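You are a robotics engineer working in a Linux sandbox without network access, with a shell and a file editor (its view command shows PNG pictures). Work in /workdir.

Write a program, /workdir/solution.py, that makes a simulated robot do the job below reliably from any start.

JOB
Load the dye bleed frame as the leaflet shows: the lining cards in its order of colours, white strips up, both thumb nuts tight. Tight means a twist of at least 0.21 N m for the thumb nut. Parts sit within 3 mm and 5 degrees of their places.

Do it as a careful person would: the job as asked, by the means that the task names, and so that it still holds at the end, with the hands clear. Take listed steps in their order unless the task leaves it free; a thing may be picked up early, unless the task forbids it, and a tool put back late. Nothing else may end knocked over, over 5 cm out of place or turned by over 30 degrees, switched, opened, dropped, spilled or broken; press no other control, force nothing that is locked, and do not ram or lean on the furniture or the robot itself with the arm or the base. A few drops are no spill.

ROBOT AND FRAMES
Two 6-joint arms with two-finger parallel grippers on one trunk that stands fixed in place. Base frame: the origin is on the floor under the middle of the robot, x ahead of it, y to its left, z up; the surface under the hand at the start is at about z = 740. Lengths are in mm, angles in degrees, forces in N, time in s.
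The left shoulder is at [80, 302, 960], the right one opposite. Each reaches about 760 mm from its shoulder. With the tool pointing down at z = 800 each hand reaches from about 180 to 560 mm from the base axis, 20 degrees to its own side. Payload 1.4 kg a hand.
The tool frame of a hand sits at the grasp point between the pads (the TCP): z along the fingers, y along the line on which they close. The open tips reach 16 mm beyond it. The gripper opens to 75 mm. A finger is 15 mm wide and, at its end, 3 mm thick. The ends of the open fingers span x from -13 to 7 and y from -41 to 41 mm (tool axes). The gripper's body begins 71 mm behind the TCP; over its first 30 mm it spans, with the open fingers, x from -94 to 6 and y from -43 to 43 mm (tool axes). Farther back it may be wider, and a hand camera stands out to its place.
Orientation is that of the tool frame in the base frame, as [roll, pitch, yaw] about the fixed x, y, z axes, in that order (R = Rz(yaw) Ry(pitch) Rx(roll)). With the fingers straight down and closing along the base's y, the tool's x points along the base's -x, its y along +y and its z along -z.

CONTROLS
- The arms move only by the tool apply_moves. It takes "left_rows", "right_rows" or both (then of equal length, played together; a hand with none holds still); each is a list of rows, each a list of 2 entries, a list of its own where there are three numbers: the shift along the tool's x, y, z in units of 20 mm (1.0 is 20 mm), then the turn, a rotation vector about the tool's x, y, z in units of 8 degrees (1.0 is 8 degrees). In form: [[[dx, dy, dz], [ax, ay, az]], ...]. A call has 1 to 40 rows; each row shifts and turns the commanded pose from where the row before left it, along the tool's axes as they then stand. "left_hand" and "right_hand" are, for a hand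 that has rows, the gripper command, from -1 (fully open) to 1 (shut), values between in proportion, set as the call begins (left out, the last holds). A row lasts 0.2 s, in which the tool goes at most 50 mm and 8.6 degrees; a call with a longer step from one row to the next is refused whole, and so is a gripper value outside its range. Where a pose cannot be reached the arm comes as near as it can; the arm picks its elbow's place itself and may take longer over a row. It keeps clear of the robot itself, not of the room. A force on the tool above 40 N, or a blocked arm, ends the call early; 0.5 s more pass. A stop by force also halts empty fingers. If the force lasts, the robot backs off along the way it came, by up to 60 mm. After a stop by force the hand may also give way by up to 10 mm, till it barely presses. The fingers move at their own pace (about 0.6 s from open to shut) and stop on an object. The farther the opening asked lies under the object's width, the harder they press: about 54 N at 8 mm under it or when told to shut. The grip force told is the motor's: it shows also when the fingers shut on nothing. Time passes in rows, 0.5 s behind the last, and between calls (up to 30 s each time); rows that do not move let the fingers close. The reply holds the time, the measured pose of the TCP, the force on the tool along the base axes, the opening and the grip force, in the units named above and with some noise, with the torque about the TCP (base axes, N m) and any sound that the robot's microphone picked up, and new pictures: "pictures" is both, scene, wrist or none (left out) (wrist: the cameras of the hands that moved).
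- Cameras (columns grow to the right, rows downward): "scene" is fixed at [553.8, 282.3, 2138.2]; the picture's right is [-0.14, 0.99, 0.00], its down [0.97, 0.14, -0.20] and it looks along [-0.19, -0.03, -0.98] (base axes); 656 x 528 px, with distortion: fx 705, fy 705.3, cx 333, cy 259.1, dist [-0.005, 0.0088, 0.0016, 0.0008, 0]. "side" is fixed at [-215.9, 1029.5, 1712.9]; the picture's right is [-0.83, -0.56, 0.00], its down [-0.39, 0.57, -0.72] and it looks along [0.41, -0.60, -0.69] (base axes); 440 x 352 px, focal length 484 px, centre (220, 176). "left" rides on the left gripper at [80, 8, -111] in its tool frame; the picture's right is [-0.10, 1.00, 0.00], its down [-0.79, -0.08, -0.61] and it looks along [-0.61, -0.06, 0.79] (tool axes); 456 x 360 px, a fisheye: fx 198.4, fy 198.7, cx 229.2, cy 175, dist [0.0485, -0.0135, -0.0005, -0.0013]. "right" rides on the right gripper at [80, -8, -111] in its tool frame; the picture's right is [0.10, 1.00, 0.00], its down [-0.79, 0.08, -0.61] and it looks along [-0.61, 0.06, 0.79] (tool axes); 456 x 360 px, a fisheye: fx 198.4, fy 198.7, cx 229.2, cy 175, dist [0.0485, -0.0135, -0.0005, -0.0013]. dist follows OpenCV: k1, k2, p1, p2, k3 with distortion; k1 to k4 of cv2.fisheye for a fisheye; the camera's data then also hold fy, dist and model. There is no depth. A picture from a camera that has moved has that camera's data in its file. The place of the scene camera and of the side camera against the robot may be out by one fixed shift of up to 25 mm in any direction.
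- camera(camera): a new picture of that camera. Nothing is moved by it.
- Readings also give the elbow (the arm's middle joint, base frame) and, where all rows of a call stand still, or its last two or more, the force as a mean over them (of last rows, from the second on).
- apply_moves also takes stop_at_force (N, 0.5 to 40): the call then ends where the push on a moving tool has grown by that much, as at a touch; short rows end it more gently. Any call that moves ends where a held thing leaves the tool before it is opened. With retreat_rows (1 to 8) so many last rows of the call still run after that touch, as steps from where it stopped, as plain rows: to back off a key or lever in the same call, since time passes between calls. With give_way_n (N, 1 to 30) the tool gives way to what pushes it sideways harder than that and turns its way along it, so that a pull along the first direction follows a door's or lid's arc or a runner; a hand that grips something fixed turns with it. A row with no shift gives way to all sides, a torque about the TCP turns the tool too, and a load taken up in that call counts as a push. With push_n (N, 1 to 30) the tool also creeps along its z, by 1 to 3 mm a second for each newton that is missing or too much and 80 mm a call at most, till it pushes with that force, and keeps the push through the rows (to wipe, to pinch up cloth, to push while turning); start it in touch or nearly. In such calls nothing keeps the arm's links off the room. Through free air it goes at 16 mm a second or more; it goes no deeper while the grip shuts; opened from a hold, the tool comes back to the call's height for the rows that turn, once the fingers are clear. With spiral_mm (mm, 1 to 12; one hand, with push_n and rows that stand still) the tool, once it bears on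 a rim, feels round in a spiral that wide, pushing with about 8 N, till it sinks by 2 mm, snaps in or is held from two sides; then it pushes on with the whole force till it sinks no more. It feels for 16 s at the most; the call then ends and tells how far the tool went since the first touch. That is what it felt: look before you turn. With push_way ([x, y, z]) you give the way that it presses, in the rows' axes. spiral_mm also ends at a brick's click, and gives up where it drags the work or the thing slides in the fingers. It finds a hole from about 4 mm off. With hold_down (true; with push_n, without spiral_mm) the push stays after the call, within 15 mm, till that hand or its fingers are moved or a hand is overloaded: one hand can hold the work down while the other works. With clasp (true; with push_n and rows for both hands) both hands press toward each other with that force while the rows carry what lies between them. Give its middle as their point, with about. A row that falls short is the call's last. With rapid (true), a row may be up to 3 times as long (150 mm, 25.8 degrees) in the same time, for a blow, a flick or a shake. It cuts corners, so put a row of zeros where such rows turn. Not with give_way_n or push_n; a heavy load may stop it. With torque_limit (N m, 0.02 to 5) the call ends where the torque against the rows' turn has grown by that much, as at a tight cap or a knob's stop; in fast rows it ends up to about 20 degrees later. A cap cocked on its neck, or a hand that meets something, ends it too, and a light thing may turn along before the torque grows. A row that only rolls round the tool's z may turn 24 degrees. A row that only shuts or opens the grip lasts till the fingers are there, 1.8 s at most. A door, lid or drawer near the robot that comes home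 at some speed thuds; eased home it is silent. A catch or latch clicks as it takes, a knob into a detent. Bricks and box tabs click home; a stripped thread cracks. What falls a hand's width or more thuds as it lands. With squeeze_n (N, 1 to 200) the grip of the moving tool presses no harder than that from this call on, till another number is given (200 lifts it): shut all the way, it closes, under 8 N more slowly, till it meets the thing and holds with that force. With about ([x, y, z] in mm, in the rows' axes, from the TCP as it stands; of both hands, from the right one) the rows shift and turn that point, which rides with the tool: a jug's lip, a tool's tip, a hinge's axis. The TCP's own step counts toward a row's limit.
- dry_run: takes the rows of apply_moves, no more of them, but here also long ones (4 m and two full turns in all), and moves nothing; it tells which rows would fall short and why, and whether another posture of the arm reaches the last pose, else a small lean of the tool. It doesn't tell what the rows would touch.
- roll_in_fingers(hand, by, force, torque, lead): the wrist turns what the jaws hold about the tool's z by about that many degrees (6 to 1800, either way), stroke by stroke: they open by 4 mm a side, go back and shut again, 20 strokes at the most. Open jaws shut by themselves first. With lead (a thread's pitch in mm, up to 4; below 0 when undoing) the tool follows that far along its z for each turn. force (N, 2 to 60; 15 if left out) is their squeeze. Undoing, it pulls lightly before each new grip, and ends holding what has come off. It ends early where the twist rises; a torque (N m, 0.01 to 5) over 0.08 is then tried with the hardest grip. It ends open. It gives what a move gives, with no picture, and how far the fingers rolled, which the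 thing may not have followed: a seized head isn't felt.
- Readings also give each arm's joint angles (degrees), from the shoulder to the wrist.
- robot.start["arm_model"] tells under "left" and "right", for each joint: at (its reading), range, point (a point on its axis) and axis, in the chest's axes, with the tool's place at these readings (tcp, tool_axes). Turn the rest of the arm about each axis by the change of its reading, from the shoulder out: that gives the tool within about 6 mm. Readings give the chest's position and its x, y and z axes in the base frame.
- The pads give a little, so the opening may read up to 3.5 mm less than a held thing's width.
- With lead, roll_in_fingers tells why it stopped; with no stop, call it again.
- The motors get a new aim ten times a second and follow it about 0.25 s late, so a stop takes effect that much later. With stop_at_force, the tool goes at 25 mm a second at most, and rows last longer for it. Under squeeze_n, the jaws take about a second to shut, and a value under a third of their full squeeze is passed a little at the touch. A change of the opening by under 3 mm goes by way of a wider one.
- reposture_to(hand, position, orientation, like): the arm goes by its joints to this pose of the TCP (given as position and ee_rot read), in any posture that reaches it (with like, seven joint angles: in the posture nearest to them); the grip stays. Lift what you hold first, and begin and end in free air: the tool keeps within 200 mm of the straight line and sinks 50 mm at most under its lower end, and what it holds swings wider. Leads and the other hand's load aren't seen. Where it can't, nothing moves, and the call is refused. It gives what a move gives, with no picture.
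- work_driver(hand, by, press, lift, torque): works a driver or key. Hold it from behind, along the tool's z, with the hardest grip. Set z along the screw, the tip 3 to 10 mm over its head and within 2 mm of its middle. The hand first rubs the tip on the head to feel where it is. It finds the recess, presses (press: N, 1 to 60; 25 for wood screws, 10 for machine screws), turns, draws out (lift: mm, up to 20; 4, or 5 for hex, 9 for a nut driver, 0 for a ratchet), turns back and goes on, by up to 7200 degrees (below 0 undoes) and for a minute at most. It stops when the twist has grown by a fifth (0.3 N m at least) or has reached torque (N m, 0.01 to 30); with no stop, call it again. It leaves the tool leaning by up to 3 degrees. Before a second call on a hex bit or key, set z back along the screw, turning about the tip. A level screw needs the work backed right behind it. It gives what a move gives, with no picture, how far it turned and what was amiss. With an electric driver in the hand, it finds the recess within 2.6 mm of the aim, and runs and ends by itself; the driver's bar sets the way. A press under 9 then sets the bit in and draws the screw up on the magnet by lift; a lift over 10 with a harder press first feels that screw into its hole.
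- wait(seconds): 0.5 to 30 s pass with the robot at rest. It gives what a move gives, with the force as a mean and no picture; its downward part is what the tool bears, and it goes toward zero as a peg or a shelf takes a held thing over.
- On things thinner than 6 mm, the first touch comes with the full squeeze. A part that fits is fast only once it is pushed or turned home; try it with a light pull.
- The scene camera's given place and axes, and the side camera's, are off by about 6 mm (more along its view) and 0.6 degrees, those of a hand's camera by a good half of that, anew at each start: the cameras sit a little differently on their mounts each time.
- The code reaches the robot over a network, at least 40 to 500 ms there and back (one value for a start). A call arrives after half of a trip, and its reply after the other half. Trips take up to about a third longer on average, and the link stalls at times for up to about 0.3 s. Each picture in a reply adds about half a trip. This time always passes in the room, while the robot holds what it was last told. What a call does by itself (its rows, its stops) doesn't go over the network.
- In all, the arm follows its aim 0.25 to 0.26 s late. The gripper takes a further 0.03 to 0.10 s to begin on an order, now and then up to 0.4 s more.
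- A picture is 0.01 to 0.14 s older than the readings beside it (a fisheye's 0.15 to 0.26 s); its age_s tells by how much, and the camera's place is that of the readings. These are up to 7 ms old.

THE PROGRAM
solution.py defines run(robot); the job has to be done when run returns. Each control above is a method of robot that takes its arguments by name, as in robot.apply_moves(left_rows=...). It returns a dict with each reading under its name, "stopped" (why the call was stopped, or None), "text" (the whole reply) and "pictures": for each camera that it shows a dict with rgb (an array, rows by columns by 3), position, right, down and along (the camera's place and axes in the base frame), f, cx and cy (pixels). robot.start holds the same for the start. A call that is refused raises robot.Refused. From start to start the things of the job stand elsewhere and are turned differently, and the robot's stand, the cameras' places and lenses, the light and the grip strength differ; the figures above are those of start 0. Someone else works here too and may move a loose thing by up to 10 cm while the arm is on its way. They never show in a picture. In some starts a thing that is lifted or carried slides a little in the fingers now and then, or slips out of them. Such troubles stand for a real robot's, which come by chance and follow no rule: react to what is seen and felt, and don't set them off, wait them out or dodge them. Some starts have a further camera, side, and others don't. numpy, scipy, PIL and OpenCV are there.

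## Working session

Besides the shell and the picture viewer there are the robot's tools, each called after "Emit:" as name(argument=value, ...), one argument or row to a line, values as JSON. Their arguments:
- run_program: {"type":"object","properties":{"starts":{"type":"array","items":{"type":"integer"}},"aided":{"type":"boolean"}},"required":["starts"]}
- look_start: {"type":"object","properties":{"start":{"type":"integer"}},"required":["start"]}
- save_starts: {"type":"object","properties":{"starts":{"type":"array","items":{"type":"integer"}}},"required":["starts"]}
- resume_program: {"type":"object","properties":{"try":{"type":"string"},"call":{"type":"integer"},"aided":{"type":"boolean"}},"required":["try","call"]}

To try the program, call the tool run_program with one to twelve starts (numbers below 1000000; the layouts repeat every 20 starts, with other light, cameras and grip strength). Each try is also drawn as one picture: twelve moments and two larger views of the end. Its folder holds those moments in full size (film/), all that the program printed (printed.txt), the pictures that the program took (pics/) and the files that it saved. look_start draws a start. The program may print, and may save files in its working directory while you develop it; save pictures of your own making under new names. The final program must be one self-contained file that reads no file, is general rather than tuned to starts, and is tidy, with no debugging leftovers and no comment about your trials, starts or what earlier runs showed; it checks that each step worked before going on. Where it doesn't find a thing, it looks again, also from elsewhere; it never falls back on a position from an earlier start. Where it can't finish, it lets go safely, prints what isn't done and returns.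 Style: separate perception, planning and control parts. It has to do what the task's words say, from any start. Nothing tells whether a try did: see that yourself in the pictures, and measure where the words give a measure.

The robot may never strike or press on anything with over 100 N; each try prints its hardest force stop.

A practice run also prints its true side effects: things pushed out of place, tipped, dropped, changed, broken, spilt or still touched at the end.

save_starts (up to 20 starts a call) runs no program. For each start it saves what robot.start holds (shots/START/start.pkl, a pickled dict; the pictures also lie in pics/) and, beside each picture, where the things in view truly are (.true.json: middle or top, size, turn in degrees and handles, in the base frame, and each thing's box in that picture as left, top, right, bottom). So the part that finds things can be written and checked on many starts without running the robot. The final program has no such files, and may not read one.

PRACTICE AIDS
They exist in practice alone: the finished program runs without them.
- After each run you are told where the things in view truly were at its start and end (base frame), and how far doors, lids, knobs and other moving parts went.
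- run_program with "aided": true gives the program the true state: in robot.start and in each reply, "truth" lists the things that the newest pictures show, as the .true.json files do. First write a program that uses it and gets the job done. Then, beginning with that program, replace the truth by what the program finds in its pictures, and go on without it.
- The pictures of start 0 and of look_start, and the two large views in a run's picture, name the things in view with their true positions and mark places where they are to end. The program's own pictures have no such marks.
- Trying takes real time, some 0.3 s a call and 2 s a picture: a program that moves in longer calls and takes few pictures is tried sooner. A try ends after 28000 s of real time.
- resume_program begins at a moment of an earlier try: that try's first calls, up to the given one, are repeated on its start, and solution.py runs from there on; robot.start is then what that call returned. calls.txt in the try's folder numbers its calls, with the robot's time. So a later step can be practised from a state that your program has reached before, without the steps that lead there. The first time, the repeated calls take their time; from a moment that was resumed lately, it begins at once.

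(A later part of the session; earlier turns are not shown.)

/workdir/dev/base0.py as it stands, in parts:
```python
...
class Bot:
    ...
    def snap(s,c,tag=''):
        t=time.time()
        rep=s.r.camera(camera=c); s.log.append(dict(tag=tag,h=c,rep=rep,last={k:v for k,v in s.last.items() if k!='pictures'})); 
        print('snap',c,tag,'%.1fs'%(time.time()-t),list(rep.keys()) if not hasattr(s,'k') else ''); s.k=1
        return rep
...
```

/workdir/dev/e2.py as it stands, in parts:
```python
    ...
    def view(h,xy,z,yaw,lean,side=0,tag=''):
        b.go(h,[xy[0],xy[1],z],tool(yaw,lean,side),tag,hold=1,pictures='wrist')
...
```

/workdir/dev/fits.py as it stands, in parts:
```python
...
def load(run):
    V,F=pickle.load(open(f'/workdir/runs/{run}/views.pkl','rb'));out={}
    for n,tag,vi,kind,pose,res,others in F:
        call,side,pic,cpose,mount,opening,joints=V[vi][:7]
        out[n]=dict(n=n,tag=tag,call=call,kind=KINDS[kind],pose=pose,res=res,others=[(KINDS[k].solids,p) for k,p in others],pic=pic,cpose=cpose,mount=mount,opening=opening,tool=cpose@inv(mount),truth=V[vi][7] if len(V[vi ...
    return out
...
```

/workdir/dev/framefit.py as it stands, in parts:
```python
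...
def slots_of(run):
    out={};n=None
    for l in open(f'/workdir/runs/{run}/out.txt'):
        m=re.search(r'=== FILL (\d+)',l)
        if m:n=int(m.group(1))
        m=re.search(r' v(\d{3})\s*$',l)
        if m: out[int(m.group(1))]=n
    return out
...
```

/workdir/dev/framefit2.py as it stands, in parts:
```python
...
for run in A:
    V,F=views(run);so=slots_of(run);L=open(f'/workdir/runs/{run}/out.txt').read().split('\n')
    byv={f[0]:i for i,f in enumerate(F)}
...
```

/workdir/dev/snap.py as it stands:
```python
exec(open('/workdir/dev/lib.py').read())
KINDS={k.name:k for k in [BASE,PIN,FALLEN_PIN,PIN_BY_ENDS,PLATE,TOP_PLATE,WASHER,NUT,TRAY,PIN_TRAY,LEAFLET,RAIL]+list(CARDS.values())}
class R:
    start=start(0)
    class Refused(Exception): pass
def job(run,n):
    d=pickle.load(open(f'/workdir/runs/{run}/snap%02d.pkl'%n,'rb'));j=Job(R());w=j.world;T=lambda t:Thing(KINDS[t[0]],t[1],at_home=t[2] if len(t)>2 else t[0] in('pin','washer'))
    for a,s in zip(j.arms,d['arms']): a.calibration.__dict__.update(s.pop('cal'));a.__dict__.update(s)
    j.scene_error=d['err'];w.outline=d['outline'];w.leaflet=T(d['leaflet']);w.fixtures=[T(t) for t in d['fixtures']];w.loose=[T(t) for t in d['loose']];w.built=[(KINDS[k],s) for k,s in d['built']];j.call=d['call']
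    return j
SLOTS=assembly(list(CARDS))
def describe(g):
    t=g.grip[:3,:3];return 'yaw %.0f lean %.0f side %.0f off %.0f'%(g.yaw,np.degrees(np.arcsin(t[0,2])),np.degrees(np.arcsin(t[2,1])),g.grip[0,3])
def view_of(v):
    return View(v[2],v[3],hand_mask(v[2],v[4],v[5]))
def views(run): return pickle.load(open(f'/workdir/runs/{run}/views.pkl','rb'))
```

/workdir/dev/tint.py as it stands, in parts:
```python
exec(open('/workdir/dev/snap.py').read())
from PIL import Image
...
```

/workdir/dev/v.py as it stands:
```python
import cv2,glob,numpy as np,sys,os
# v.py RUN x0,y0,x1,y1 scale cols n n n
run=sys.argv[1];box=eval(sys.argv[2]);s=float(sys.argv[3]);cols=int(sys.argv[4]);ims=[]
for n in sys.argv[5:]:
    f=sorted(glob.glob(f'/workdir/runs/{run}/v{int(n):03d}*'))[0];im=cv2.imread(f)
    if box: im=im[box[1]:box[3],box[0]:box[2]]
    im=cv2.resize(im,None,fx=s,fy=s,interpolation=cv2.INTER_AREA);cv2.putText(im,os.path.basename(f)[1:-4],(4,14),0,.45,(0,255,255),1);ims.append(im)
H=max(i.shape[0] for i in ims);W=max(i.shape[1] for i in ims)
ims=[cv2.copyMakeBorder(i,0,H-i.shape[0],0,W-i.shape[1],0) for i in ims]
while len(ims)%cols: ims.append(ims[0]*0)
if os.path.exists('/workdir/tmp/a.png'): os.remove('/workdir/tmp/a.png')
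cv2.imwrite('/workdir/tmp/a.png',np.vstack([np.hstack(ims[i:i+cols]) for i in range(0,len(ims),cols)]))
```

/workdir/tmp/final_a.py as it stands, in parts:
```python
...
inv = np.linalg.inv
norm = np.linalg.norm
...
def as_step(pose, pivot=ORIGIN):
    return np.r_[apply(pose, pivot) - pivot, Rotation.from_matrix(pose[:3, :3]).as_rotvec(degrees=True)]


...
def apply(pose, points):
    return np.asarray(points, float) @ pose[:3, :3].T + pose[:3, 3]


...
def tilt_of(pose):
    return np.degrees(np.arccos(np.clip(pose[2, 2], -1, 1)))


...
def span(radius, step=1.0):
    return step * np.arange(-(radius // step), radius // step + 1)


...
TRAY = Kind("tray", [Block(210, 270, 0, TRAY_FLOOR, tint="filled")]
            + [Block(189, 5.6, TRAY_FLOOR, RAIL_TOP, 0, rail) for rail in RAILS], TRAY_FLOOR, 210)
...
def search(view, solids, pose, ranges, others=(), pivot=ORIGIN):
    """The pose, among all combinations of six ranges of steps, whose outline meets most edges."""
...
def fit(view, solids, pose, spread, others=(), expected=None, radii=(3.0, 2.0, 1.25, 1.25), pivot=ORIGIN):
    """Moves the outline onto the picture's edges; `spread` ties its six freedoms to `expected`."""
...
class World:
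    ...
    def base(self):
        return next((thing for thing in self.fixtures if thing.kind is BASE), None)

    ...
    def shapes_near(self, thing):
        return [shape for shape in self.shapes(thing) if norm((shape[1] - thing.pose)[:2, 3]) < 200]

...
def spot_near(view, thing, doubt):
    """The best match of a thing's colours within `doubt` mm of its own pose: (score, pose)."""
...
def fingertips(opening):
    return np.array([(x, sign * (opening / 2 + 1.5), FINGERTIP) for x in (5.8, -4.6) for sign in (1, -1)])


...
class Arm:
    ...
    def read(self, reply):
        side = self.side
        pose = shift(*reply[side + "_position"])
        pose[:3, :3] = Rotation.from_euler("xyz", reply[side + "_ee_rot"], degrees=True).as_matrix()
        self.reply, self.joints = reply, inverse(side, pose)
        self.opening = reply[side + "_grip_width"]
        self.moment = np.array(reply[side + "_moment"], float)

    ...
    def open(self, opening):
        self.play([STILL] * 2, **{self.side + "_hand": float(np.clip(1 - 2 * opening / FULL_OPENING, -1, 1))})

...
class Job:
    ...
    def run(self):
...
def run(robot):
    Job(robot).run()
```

View /workdir/tmp/b.png

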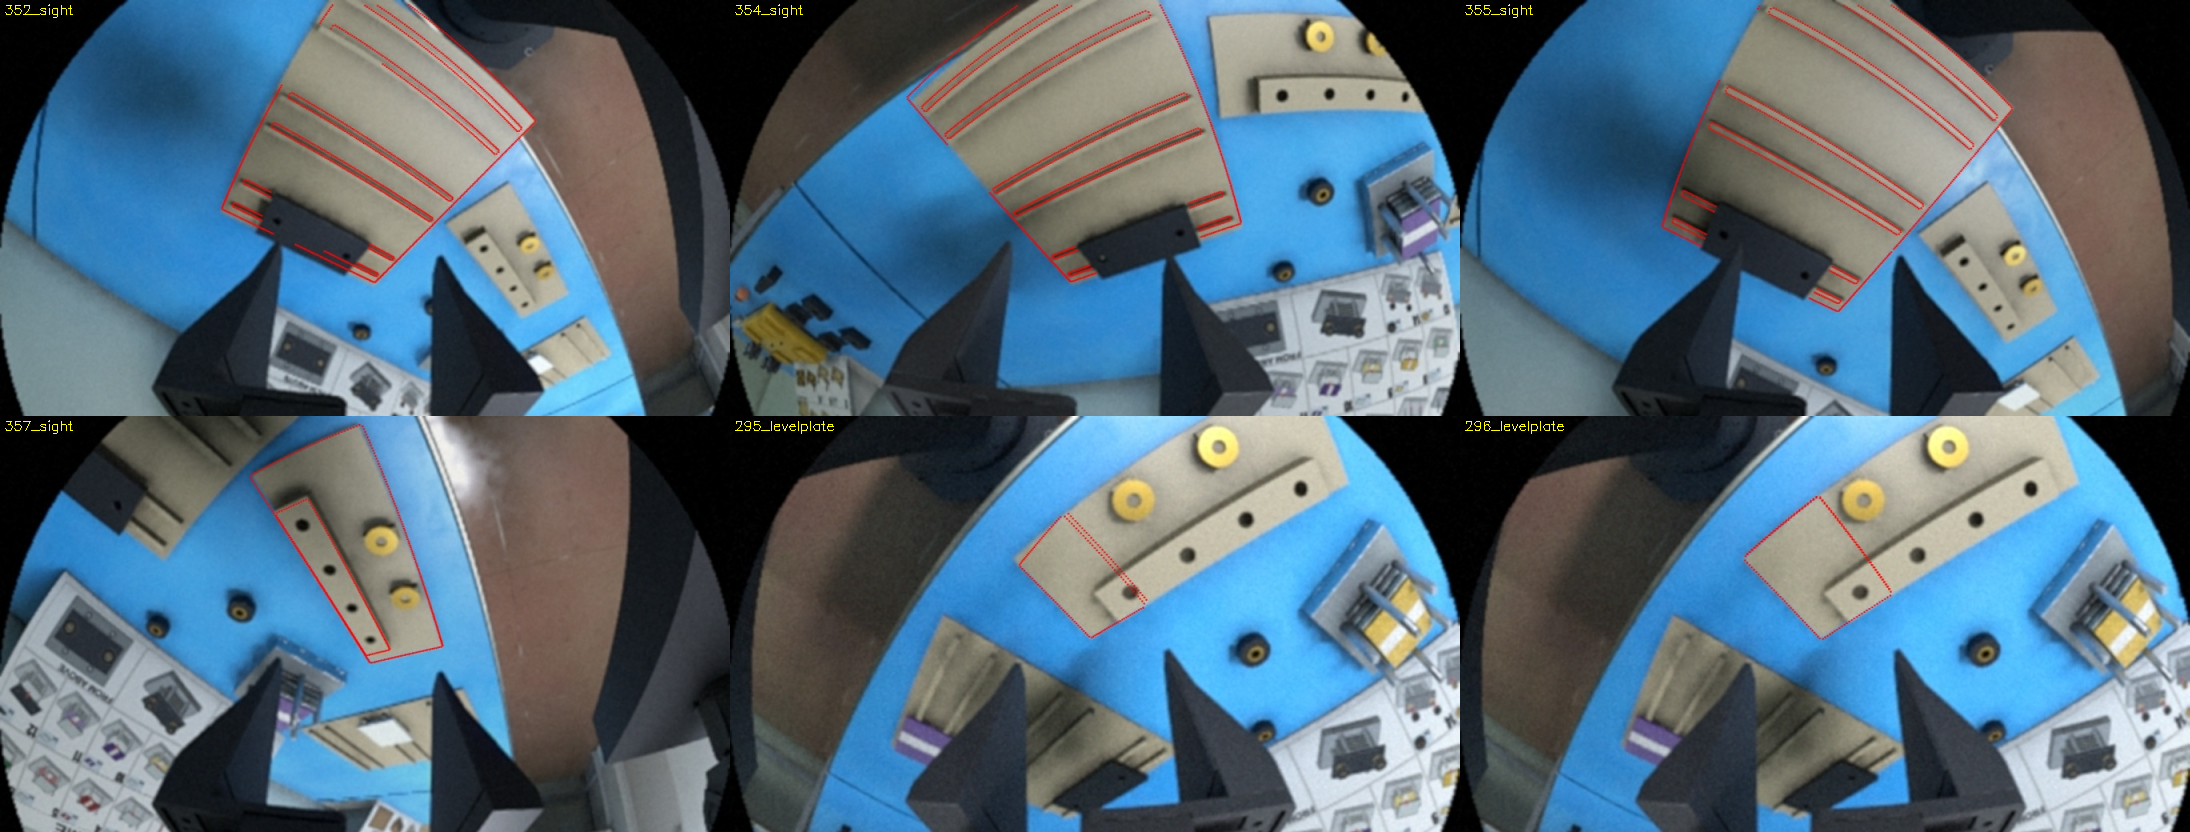

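```bash
cd /workdir; cat > dev/sightt.py <<'EOF'
import sys,re,os
exec(open('/workdir/dev/snap.py').read())
def sight2(self, view, thing, rough, mode):
    kind, others = thing.kind, self.shapes_near(thing)
    _, start = spot_near(view, thing, 90 if rough else 25)
    steps = [span(16, 2), span(16, 2), span(14, 7)] if rough else [span(7.5, 1.5), span(7.5, 1.5), span(4, 4)]
    def riders(pose): return [(solids, pose @ inv(thing.pose) @ place) for solids, place in others]
    first=kind.solids[:1] if mode else kind.solids
    pose = search(view, first, start, steps + [[0], [0], span(4, 2)], riders(start))
    if mode:
        pose=fit(view, first, pose, [20, 20, 10, 4, 4, 10], riders(pose), radii=(7,5, 4, 3, 2)).pose
        return fit(view, kind.solids, pose, [20, 20, 10, 4, 4, 10], riders(pose), radii=(2, 1.25, 1.25))
    return fit(view, kind.solids, pose, [20, 20, 10, 4, 4, 10], riders(pose), radii=(5, 4, 3, 2, 1.25, 1.25))
def one(run):
    cv2.setNumThreads(1);V,F=views(run);out=[];n=0;k=0
    for l in open(f'/workdir/runs/{run}/out.txt'):
        m=re.search(r'=== FILL (\d+)',l)
        if m:n=int(m.group(1));k=0
        m=re.search(r'#(\d+) sight tray',l)
        if m:
            v=[x for x in V if x[0]==int(m.group(1))][0];view=view_of(v);w=job(run,n).world
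            aim=apply(view.pose,[0,0,230]);t=min([t for t in w.trays if t.kind is TRAY],key=lambda t:norm(t.pose[:2,3]-aim[:2]))
            a,b=(sight2(w,view,t,True,m_) for m_ in(0,1));k+=1
            out.append((int(run[-4:]),int(m.group(1)),a.support,b.support,a.evidence,b.evidence,norm(as_step(inv(a.pose)@b.pose))))
    return out
import multiprocessing as mp
r=np.array(sum(mp.Pool(2).map(one,sys.argv[1:]),[]))
print(len(r),'mean sup',r[:,2:4].mean(0),'<.55',(r[:,2:4]<.55).sum(0),'<.8',(r[:,2:4]<.8).sum(0),'max<.8',(r[:,2:4].max(1)<.8).sum());print(r[r[:,6]>1.5])
EOF
time OMP_NUM_THREADS=1 python3 dev/sightt.py $(cd runs; ls -d 032_* 029_*)
```

```text
141 mean sup [0.85 0.84] <.55 [2 4] <.8 [36 50] max<.8 22
[[5001.     20.      0.94    0.73  282.24  158.09    6.31]
 [5001.    218.      0.66    0.69  197.87  141.7     4.81]
 [5001.    226.      0.88    0.73  198.08  128.82    6.62]
 [5003.     20.      0.9     0.95  248.62  253.09    1.6 ]
 [5003.    191.      0.86    0.64  215.6   108.24    5.64]
 [5003.    193.      0.93    0.73  248.3   152.06    2.82]
 [5003.    197.      0.94    0.67  229.35  122.11    4.21]
 [5003.    199.      0.83    0.68  214.18  153.53    3.6 ]
 [5004.    213.      0.65    0.68  159.41  129.02    8.43]
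 [5004.    219.      0.95    0.71  232.74  129.59    2.84]
 [5004.    221.      0.9     0.74  213.86  163.41    5.9 ]
 [5005.     18.      0.96    0.54  264.81   56.84   13.32]
 [5005.    521.      0.55    0.86  136.27  339.86    6.42]
 [5005.    527.      0.76    0.63  306.38  176.99    7.59]
 [5006.     18.      0.92    0.69  268.62  147.79    7.07]
 [5006.     22.      0.91    0.75  237.17  163.06    9.69]
 [5006.    216.      0.68    0.69  145.66  125.51    5.7 ]
 [5007.    240.      0.93    0.93  200.49  201.54    3.81]
 [5007.    244.      0.91    0.67  212.55  107.2     3.08]
 [5008.    281.      0.97    0.71  233.41  104.98    4.8 ]
 [5008.    283.      0.87    0.74  191.31  120.81    6.14]
 [5009.     20.      0.8     0.66  255.46  152.3     5.24]
 [5009.    234.      0.97    0.76  274.69  164.32    3.4 ]
 [5009.    236.      0.88    0.77  208.2   177.22    5.67]
 [5012.     18.      0.43    0.44   16.29   28.74    6.07]
 [5012.     22.      0.93    0.72  230.81  127.25    6.71]
 [5012.    535.      0.24    0.23 -186.63 -190.06   57.56]
 [5012.    537.      0.59    0.82  122.31  286.5     7.2 ]
 [5012.    543.      0.77    0.65  306.82  195.63    8.18]
 [5016.    184.      0.94    0.65  238.29   96.66    6.25]
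 [5016.    190.      0.97    0.71  247.56  115.72    4.22]
 [5016.    192.      0.65    0.76  143.8   167.28    8.26]
 [5019.     20.      0.83    0.98  236.65  291.51    5.37]
 [5019.    202.      0.85    0.75  202.07  160.27    6.2 ]
 [6001.    201.      0.71    0.69  168.51  144.35    5.57]
 [6001.    209.      0.89    0.71  236.63  151.51    5.02]
 [6002.     20.      0.97    0.68  320.38  170.41    6.45]
 [6002.    532.      0.58    0.79  130.36  256.      6.81]
 [6006.     18.      0.62    0.69  127.32  139.4     8.97]
 [6006.     22.      0.93    0.76  230.79  147.02    9.72]
 [6006.    223.      0.88    0.76  200.34  147.2     4.87]
 [6013.     24.      0.68    0.78  174.78  234.33    5.26]
 [6013.    587.      0.63    0.84  131.42  258.76    9.07]
 [6013.    589.      0.62    0.84  131.15  240.76    8.12]
 [6013.    595.      0.64    0.6   140.82  127.74    4.07]
 [6013.    746.      0.69    0.84  254.    350.55    4.73]
 [6013.    748.      0.8     0.81  287.15  298.12    3.75]
 [6013.    754.      0.58    0.32  187.16  -78.12   16.81]
 [6013.    768.      0.63    0.83  204.23  345.56    8.03]
 [6013.    770.      0.6     0.8   170.73  323.77    4.88]
 [6013.    776.      0.9     0.61  406.91  178.12    5.18]
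 [6014.    577.      0.72    0.91  305.    400.49    4.93]
 [6014.    581.      0.66    0.68  262.61  266.69    5.57]
 [6014.    585.      0.72    0.69  297.84  300.55    5.37]
 [6015.     20.      0.73    0.98  230.04  348.17    7.83]
 [6017.     20.      0.79    0.93  182.71  228.61    5.14]
 [6018.     22.      0.71    0.78  181.57  187.87    5.32]
 [6019.     18.      0.91    0.71  252.7   147.01    5.97]
 [6019.    204.      0.92    0.75  248.21  160.58    4.35]]
real	0m57.252s
user	1m36.914s
sys	0m4.559s
```

```bash
cd /workdir; python3 dev/v.py 032_start6014 None 0.8 3 269 276 277
```

```text
(no output)
```

View /workdir/tmp/a.png

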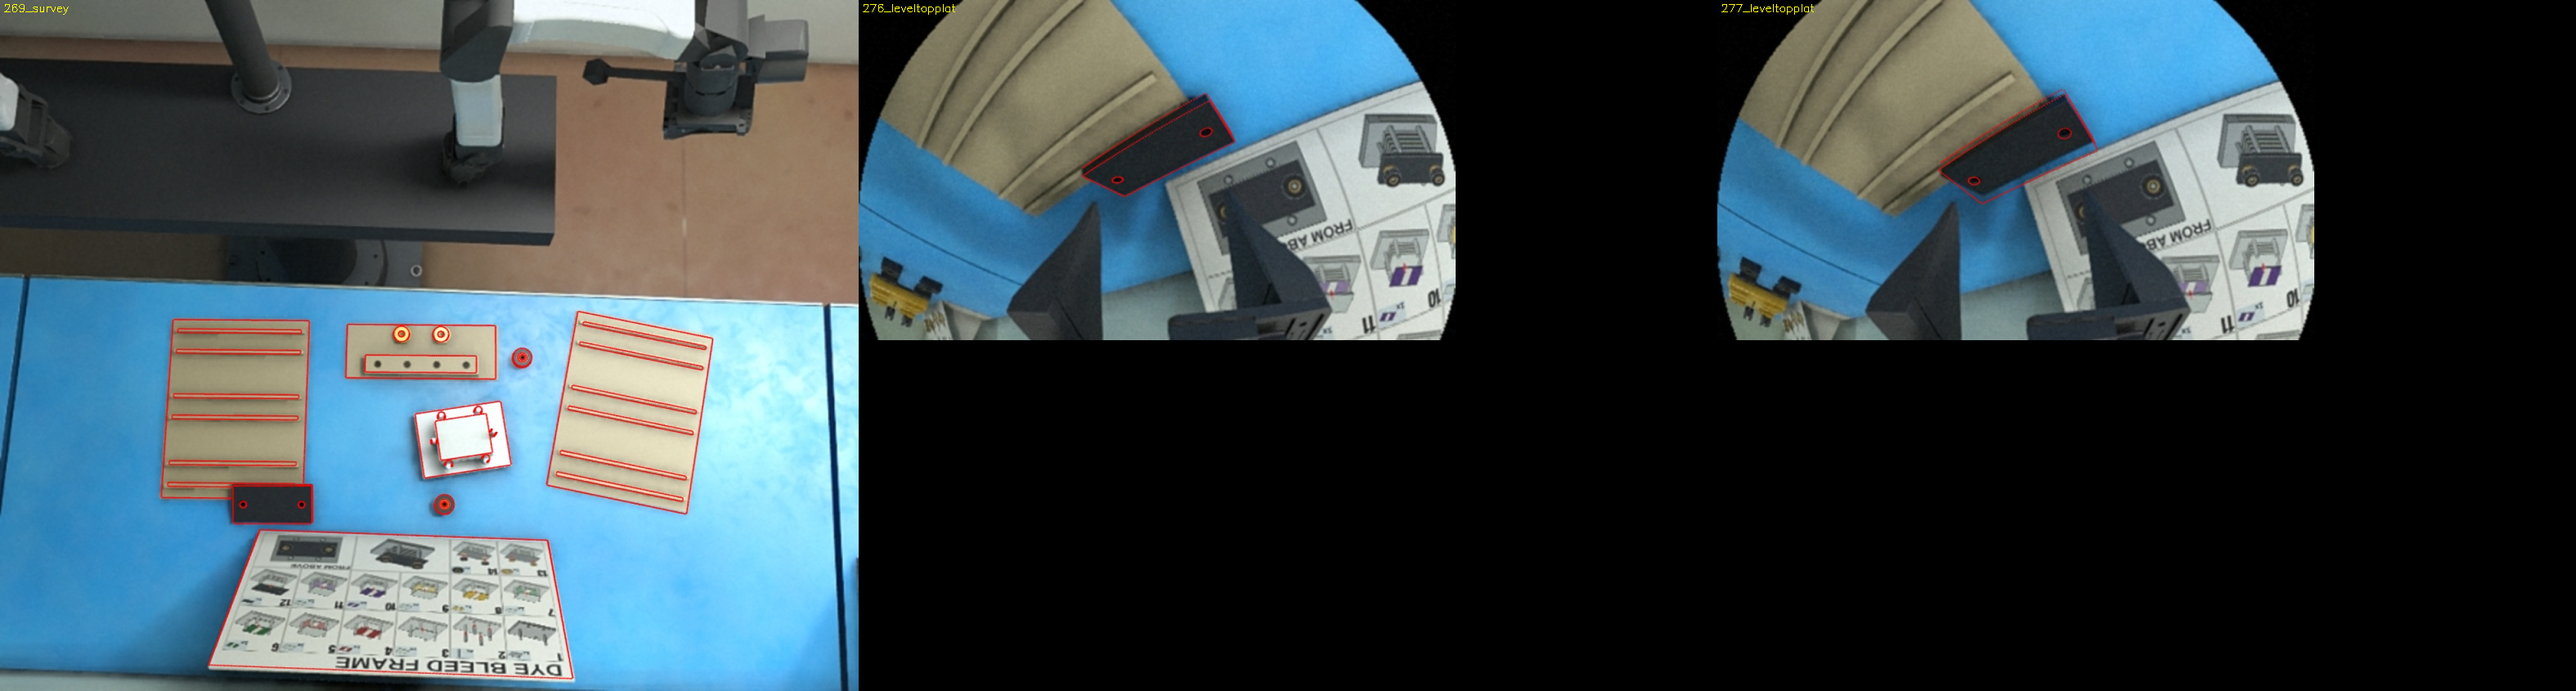

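```bash
cd /workdir; for r in 6010 6013 6014 6019; do echo == $r; awk '/=== FILL/{n=$5} n>=4 && n<=13 && (/let go/ || /seated/ || /enter 64/|| /CAUGHT/|| /SLID/){print n, $0}' runs/032_start$r/out.txt | cut -c1-150 | sed 's/ *[0-9.]* #[0-9]*  */ /' | awk '$1>=7 && $1<=10' ; done
```

```text
== 6010
7 enter 64.0 tilt 0 drop 4.8 lean 19
7 let go at [  -0.28   -0.14   39.48   -0.14    0.11 -179.85] [-0.3  0.9  0.6]
7 seated green card [-0.89 -0.5  -1.14  0.61  0.07 -0.13] sup 0.80 ev 55 z 32.6 v170
8 enter 64.0 tilt 0 drop 1.8 lean 20
8 let go at [ -0.53   0.1   39.6   -0.15  -0.56 180.  ] [-0.4  0.1  0.7]
8 seated plate [-0.36  0.14 -0.05  0.02 -0.65  0.31] sup 0.86 ev 64 z 36.8 v191
9 enter 64.0 tilt 0 drop 4.0 lean 20
9 let go at [   0.61    0.37   47.04   -0.05    0.39 -179.88] [-0.3  0.1  0.8]
9 seated yellow card [ 0.6   0.38 -0.81  0.06 -0.85  0.28] sup 0.88 ev 76 z 42.2 v210
10 enter 64.0 tilt 0 drop 2.5 lean 20
10 let go at [  0.53   0.46  47.04  -0.08  -0.6  179.97] [0.8 0.2 0.5]
10 seated plate [ 0.79  0.77 -0.42 -0.03 -0.87  0.07] sup 0.91 ev 65 z 46.0 v231
== 6013
7 SLID from sup 0.85 ev 43
7 enter 64.0 tilt 0 drop 2.6 lean 19
7 let go at [ 0.82  0.46 35.04  0.16  0.12  0.08] [-0.1 -0.5  0.5]
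7 seated green card [ 1.03 -1.31  0.51 -0.21  0.49 -0.88] sup 0.83 ev 66 z 34.1 v243
8 SLID from sup 0.71 ev 26
8 enter 64.0 tilt 0 drop 3.3 lean 20
8 let go at [ 0.29 -0.02 38.91  0.08  0.1   0.06] [-0.4 -0.4  1. ]
8 seated plate [-0.05  0.17  1.11 -0.35  0.39  0.05] sup 0.78 ev 47 z 37.5 v264
9 enter 64.0 tilt 0 drop 5.2 lean 19
9 let go at [ 0.59  0.3  46.39  0.05  0.13  0.01] [ 0.  -0.1  1.8]
9 seated yellow card [ 0.61  1.97  0.66 -0.31  0.69 -0.28] sup 0.92 ev 66 z 43.4 v294
10 enter 64.0 tilt 0 drop 3.5 lean 15
10 let go at [-0.35  0.66 46.45  0.02  0.09  0.06] [1.3 0.1 2.1]
10 seated plate [-0.16  0.79 -0.06  0.11  1.09  0.06] sup 0.81 ev 47 z 45.6 v324
== 6014
7 enter 64.0 tilt 0 drop 5.1 lean 19
7 let go at [  -0.22    0.09   37.17    0.21   -0.32 -180.  ] [-0.1 -0.4  0.3]
7 seated green card [-1.18 -0.19 -1.6  -0.16  0.08  0.33] sup 0.81 ev 59 z 30.9 v154
8 enter 64.0 tilt 0 drop 1.3 lean 20
8 let go at [   0.25    1.11   35.14    0.2     0.13 -179.98] [0.4 1.2 1.2]
8 seated plate [ 0.92  1.08  0.1   0.08 -0.92 -0.01] sup 0.85 ev 64 z 35.8 v177
9 enter 64.0 tilt 0 drop 4.4 lean 20
9 let go at [  0.24   1.5   44.55   0.02  -0.64 179.87] [0.4 0.6 1.1]
9 seated yellow card [ 3.1  -1.53  2.34  0.54 -2.58 -0.46] sup 0.86 ev 69 z 44.0 v200
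10 enter 64.0 tilt 0 drop 2.2 lean 20
10 let go at [ -0.23   0.79  45.5    0.07  -0.62 179.99] [ 0.2 -0.1  1.1]
10 seated plate [ 0.15 -1.39 -0.12  0.1  -0.99 -0.28] sup 0.94 ev 67 z 44.3 v221
== 6019
7 enter 64.0 tilt 0 drop 4.2 lean 20
7 let go at [   0.55    0.25   36.57    0.37    0.26 -179.99] [0.4 0.4 0.4]
7 seated green card [ 0.08  0.34 -0.23 -0.1  -0.65 -0.01] sup 0.85 ev 59 z 33.9 v171
8 enter 64.0 tilt 0 drop 3.2 lean 15
8 let go at [   0.02   -0.65   38.37    0.06    0.13 -179.91] [ 0.5 -1.   1.9]
8 seated plate [ 0.24 -0.48 -0.17  0.06 -0.89  0.2 ] sup 0.82 ev 54 z 36.7 v192
9 enter 64.0 tilt 0 drop 6.5 lean 29
9 let go at [ -0.02  -0.19  47.99   0.21  -0.46 179.99] [-0.3 -0.3  1.8]
9 seated yellow card [ 0.16  1.55  0.04 -0.2  -0.78 -0.21] sup 0.87 ev 62 z 43.2 v213
10 enter 64.0 tilt 0 drop 4.1 lean 20
10 let go at [  -0.09    0.03   48.32   -0.36    0.17 -179.86] [ 1.1 -0.4  1.9]
10 seated plate [ 0.2   0.85 -0.21  0.03 -1.01  0.67] sup 0.85 ev 54 z 45.9 v236
```

```bash
cd /workdir; cat > dev/layers.py <<'EOF'
import sys,re,pickle,numpy as np,bisect
for run in sys.argv[1:]:
    V,F=pickle.load(open(f'/workdir/runs/{run}/views.pkl','rb'));st=[]
    for l in open(f'/workdir/runs/{run}/out.txt'):
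        m=re.search(r'#(\d+) === FILL (\d+)',l)
        if m: st.append((int(m.group(1)),int(m.group(2))))
    S={}
    for v in V:
        T=v[7];T=T['things'] if isinstance(T,dict) else T
        if not T: continue
        b=[t for t in T if t['name']=='frame base']
        if not b: continue
        b=b[0];a=np.radians(b['yaw']);Rm=np.array([[np.cos(a),np.sin(a)],[-np.sin(a),np.cos(a)]])
        k=bisect.bisect_left([s[0] for s in st],v[0])-1
        if k<0: continue
        n=st[k][1]
        for t in T:
            d=Rm@(np.array(t['centre'][:2])-b['centre'][:2])
            if np.abs(d).max()<6 and ('card' in t['name'] or 'acrylic' in t['name']):
                for j,z in enumerate([761,765.5,770,774.5,779,783.5,788,792.5,797]):
                    if abs(t['centre'][2]-z)<1.2 and n>=j+4: S.setdefault(j+4,{})[n]=d
    print(run[-4:],end=' ')
    for j in sorted(S):
        ns=sorted(S[j]);f=lambda d:'%.0f,%.0f'%tuple(d.round()+0)
        a,b,c=S[j][ns[0]],S[j][ns[min(1,len(ns)-1)]],S[j][ns[-1]]
        print('|%d %s>%s>%s%s'%(j,f(a),f(b),f(c),'*' if np.linalg.norm(c)>2.5 else ''),end=' ')
    print()
EOF
python3 dev/layers.py $(cd runs; ls -d 029_* 028_* 027_* 2>/dev/null) 2>&1 | cut -c1-220
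```

```text
2003 
2005 
2007 
2012 
3000 
3014 
3016 
3018 
2003 
2007 
2012 
2018 
3016 
4000 |4 -1,0>-1,0>1,-1 |5 -1,0>-1,0>2,0 |6 -1,0>0,-1>1,-2 |7 0,-1>0,-2>1,-2 |8 -1,0>-1,-2>1,-2 |9 -1,-2>1,-3>2,-3* |10 -1,-2>-1,-2>0,-2 |11 0,0>0,0>1,0 |12 -1,0>-1,0>0,0 
4002 |4 0,0>0,0>0,0 |5 1,1>1,1>1,-1 |6 0,0>0,0>0,0 |7 1,-1>1,-1>1,-1 |8 0,0>0,-1>0,-2 |9 1,-2>1,-3>0,-3* |10 1,-2>1,-2>0,-1 |11 0,0>1,1>1,1 |12 0,0>0,0>-1,-1 
4010 |4 0,0>0,0>-1,1 |5 1,1>1,1>0,1 |6 -1,1>-1,1>-1,1 |7 1,0>1,0>1,0 |8 0,0>0,0>0,0 |9 0,0>0,-1>-1,-1 |10 1,1>1,1>1,1 |11 1,1>1,1>0,1 |12 -1,1>-1,1>1,1 
4014 |4 0,1>0,1>0,1 |5 0,1>0,1>0,1 |6 0,1>0,1>0,1 |7 0,1>0,1>0,1 |8 0,1>0,1>1,-1 |9 0,-1>0,-3>1,-2 |10 0,-1>0,-1>0,0 |11 0,0>0,0>0,1 |12 0,0>-1,-1>-1,0 
4018 |4 1,-1>1,-1>1,-1 |5 -1,1>-1,1>-1,1 |6 0,0>0,0>0,0 |7 0,0>0,0>-1,0 |8 0,0>0,0>-1,0 |9 0,-1>-1,-3>-1,-2 |10 -1,-2>-1,-2>-1,-1 |11 1,-1>1,0>0,0 |12 0,-1>0,0>-1,0 
5001 |4 0,1>0,1>1,2 |5 -1,-1>-1,0>-1,0 |6 0,0>0,0>-1,0 |7 -1,0>-1,0>-1,0 |8 0,0>0,0>0,-1 |9 -1,1>-1,1>-1,0 |10 0,0>0,0>0,-1 |11 0,1>-1,-2>-1,-2 |12 0,-1>0,-1>0,-1 
5003 |4 0,0>0,0>0,0 |5 0,-1>0,-1>0,-1 |6 0,-1>0,-1>0,-1 |7 0,0>0,0>1,0 |8 1,0>1,0>1,0 |9 0,0>0,0>1,0 |10 0,1>0,1>0,1 |11 0,1>0,1>1,1 |12 0,1>1,1>1,1 
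5004 |4 1,1>0,0>1,1 |5 0,0>0,0>0,0 |6 -1,1>-1,1>1,1 |7 1,1>1,1>1,1 |8 -1,1>1,-3>1,-2 |9 1,-1>0,-1>2,-1 |10 -1,1>-1,1>1,1 |11 0,1>0,1>1,1 |12 0,0>0,0>1,0 
5005 |4 1,0>1,0>0,0 |5 0,-1>0,-1>0,1 |6 0,0>0,0>0,1 |7 1,-1>1,-2>1,0 |8 1,0>1,0>1,2 |9 1,1>1,2>0,3* |10 1,-1>1,-3>0,-1 |11 0,-1>0,-2>0,0 |12 1,0>1,0>1,2 
5006 |4 1,-1>1,-1>1,1 |5 -1,-1>-1,-1>-1,1 |6 -1,-2>-1,-2>-1,-1 |7 -1,-1>-1,-1>0,0 |8 0,-1>0,-1>0,0 |9 0,0>0,0>-1,1 |10 1,-1>1,-1>0,0 |11 0,-1>0,-1>0,0 |12 -1,-1>0,0>-1,1 
5007 |4 1,0>1,0>1,0 |5 1,-1>1,-1>1,-1 |6 1,2>1,1>1,1 |7 0,2>0,2>0,1 |8 1,1>1,1>1,1 |9 1,1>1,1>1,1 |10 1,1>1,1>1,0 |11 1,-1>1,-1>0,-2 |12 1,3>0,3>0,2 
5008 |4 0,0>0,0>0,0 |5 -1,0>-1,0>0,0 |6 0,0>0,0>0,0 |7 -1,-1>-1,-1>-1,-1 |8 -1,-1>-1,-1>0,-1 |9 -1,-1>-1,-2>-1,-1 |10 0,0>0,0>0,0 |11 0,-1>0,-1>0,0 |12 0,0>0,0>0,1 
5009 |4 0,0>0,0>0,1 |5 1,1>0,3>0,2 |6 0,2>0,2>-1,1 |7 1,2>1,2>1,1 |8 0,0>0,0>0,0 |9 1,1>1,1>1,0 |10 0,0>0,0>0,-1 |11 1,1>1,-1>0,1 |12 1,-1>1,1>1,1 
5012 |4 -1,0>-1,0>-1,-1 |5 0,0>0,0>1,-1 |6 -1,-1>-1,-1>0,-1 |7 0,0>0,0>0,0 |8 0,0>0,0>0,0 |9 -1,1>-1,1>0,0 |10 -1,0>-1,0>-1,-1 |11 -1,-1>-1,-1>0,-1 |12 0,0>0,0>0,0 
5013 |4 0,0>0,0>0,0 |5 1,0>1,0>1,-1 |6 0,0>-1,1>-1,1 |7 0,1>0,1>0,0 |8 0,0>-1,1>-1,1 |9 0,1>-1,4>0,2 |10 0,1>0,2>0,2 |11 0,-1>0,-1>0,-1 |12 0,0>0,0>0,-1 
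5016 |4 0,0>0,0>-1,-1 |5 0,0>0,2>0,0 |6 0,0>-1,-1>-1,-1 |7 -1,-1>0,-2>0,-2 |8 0,0>-1,2>-1,2 |9 -1,2>-1,2>-1,2 |10 0,1>0,1>-1,0 |11 -1,0>-1,0>-1,-1 |12 0,-1>0,0>0,0 
5019 |4 1,0>1,0>1,2 |5 0,-1>0,-1>0,1 |6 1,0>0,2>0,2 |7 0,0>0,0>0,0 |8 0,0>0,0>0,0 |9 1,0>1,0>1,0 |10 1,0>1,0>1,0 |11 2,0>2,0>2,0 |12 0,-1>0,-1>0,-1 
```

```bash
cd /workdir; cat > dev/layers2.py <<'EOF'
import sys,re,bisect
exec(open('/workdir/dev/snap.py').read())
rows=[]
for run in sys.argv[1:]:
    V,F=views(run);st=[];rel={};lastv=None;n=None;byv={f[0]:f for f in F}
    for l in open(f'/workdir/runs/{run}/out.txt'):
        m=re.search(r'#(\d+) === FILL (\d+)',l)
        if m: n=int(m.group(2));st.append((int(m.group(1)),n))
        m=re.search(r'level base.* v(\d{3})',l)
        if m: lastv=int(m.group(1))
        if 'let go at' in l and n and 4<=n<=13 and float(l.split('[')[1].split()[2])>15:
            f=byv[lastv];v=V[f[2]];tool=inv(f[5])@v[3]@inv(v[4]);tips=apply(tool,fingertips(v[5]))
            held=inv(f[5])@byv[lastv+1][5]
            rel[n]=(tips[:,2].min()-SLOTS[n].seat[2,3],held[2,3]-SLOTS[n].seat[2,3],held[1,3],tilt_of(held))
    S={}
    for v in V:
        T=v[7];T=T['things'] if isinstance(T,dict) else T
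        b=[t for t in T or [] if t['name']=='frame base']
        if not b: continue
        b=b[0];a=np.radians(b['yaw']);Rm=np.array([[np.cos(a),np.sin(a)],[-np.sin(a),np.cos(a)]])
        k=bisect.bisect_left([s[0] for s in st],v[0])-1
        if k<0: continue
        n=st[k][1]
        for t in T:
            d=Rm@(np.array(t['centre'][:2])-b['centre'][:2])
            if np.abs(d).max()<6 and ('card' in t['name'] or 'acrylic' in t['name']):
                for j,z in enumerate([761,765.5,770,774.5,779,783.5,788,792.5,797]):
                    if abs(t['centre'][2]-z)<1.2 and n>=j+4: S.setdefault(j+4,{})[n]=d
    for j in S:
        if j in S[j] and j+1 in S[j] and j+1 in rel and j in rel: rows.append((j,*S[j][j],*S[j][j+1],*rel[j],*rel[j+1]))
r=np.array(rows);mv=np.abs(r[:,4]-r[:,2])
for par,name in((1,'card under plate'),(0,'plate under card')):
    print(name)
    for lo,hi in((-9,-1),(-1,0),(0,.5),(.5,1),(1,1.5),(1.5,2),(2,3),(3,20)):
        s=(r[:,0]%2==par)&(r[:,9]>=lo)&(r[:,9]<hi)&(r[:,0]<12);print('  tips',lo,hi,s.sum(),'moved>1.4:',(mv[s]>1.4).sum(),'>0.5',(mv[s]>.5).sum())
for par,name in((1,'card'),(0,'plate')):
    for lo,hi in((-9,1),(1,2),(2,3),(3,4),(4,5),(5,7),(7,20)):
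        s=(r[:,0]%2==par)&(r[:,6]>=lo)&(r[:,6]<hi)
        if s.any(): print(name,'drop',lo,hi,s.sum(),'rms',np.sqrt((r[s,1:3]**2).mean(0)),'max',np.abs(r[s,1:3]).max(0))
print(r[mv>1.4])
EOF
python3 dev/layers2.py $(cd runs; ls -d 029_* 028_start4* ) 2>&1 | cut -c1-220
```

```text
card under plate
  tips -9 -1 2 moved>1.4: 0 >0.5 0
  tips -1 0 28 moved>1.4: 5 >0.5 12
  tips 0 0.5 10 moved>1.4: 2 >0.5 3
  tips 0.5 1 9 moved>1.4: 0 >0.5 2
  tips 1 1.5 6 moved>1.4: 0 >0.5 0
  tips 1.5 2 7 moved>1.4: 1 >0.5 1
  tips 2 3 4 moved>1.4: 1 >0.5 2
  tips 3 20 2 moved>1.4: 0 >0.5 0
plate under card
  tips -9 -1 4 moved>1.4: 0 >0.5 1
  tips -1 0 15 moved>1.4: 4 >0.5 7
  tips 0 0.5 11 moved>1.4: 2 >0.5 4
  tips 0.5 1 10 moved>1.4: 0 >0.5 0
  tips 1 1.5 7 moved>1.4: 0 >0.5 0
  tips 1.5 2 5 moved>1.4: 0 >0.5 1
  tips 2 3 2 moved>1.4: 0 >0.5 0
  tips 3 20 14 moved>1.4: 0 >0.5 0
card drop 2 3 2 rms [0.92 0.39] max [1.3  0.55]
card drop 3 4 9 rms [0.56 0.95] max [0.93 2.05]
card drop 4 5 23 rms [0.6  0.95] max [1.11 1.99]
card drop 5 7 24 rms [0.85 0.97] max [2.24 2.17]
card drop 7 20 10 rms [0.73 0.88] max [1.11 1.19]
plate drop -9 1 10 rms [0.6  1.02] max [1.   2.17]
plate drop 1 2 12 rms [0.74 1.3 ] max [1.41 3.1 ]
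plate drop 2 3 18 rms [0.56 0.86] max [0.97 2.05]
plate drop 3 4 14 rms [0.52 0.81] max [1.02 2.  ]
plate drop 4 5 6 rms [0.37 0.6 ] max [0.87 1.11]
plate drop 5 7 7 rms [0.48 0.44] max [0.89 0.96]
plate drop 7 20 17 rms [0.76 0.55] max [1.41 0.98]
[[ 8.   -0.97 -0.22 -0.52 -2.17 -0.    2.73  0.23  0.28 -0.48  5.84 -0.08  0.72]
 [ 8.    0.    0.    0.12 -1.41  0.11  2.51 -0.02  0.17 -0.09  3.4  -0.28  0.32]
 [ 9.    0.89 -2.05  1.01 -3.46 -0.09  3.4  -0.28  0.32 -0.67  2.05 -0.76  0.47]
 [ 9.    0.    0.   -0.07 -1.41  0.77  3.98  0.38  0.17 -0.53  1.68 -0.18  0.17]
 [ 9.   -0.17 -0.98  0.46 -3.13 -0.08  5.18 -0.59  0.07 -0.96  0.1  -0.09  0.33]
 [ 9.    0.12 -0.99 -0.63 -3.1   1.39  5.47  0.68  0.24 -0.19  1.96  0.2   0.16]
 [11.    0.37  0.93 -0.75 -1.85 -0.82  4.72  0.29  0.12  2.2   7.22 -1.1   0.43]
 [ 8.   -0.87  0.5   0.73 -2.73  0.78  3.76  0.05  0.05  0.19  7.48  0.04  0.27]
 [10.    1.02 -0.98  1.05 -2.98 -0.2   3.05  0.53  0.25 -0.05  4.25 -0.5   0.2 ]
 [ 5.    0.98  1.02 -0.05  3.   -0.16  7.26  0.74  6.12 -0.35  3.05  0.16  5.62]
 [11.    0.98  1.02  1.02 -0.98 -2.59  4.91  1.09  3.77  1.78 10.28 -1.32  6.46]
 [12.    1.02 -0.98  0.98  1.02  1.78 10.28 -1.32  6.46 -0.94  2.3  -0.03  5.62]
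 [ 9.    0.37  0.93 -0.73  3.53  0.05  5.16  0.71  1.64  0.24  2.6   1.06  0.21]
 [ 5.    0.    0.    0.41  2.2   3.68  4.12 -0.4   0.12  0.11  3.83 -0.51  0.35]
 [ 8.    0.    0.   -0.55  1.92  0.51  2.87  0.21  0.16  0.1   4.99  0.27  0.22]
 [ 6.    0.89  0.45 -0.02  2.24  3.44  5.79  0.23  0.36 -0.38  4.12 -0.52  0.28]]
```

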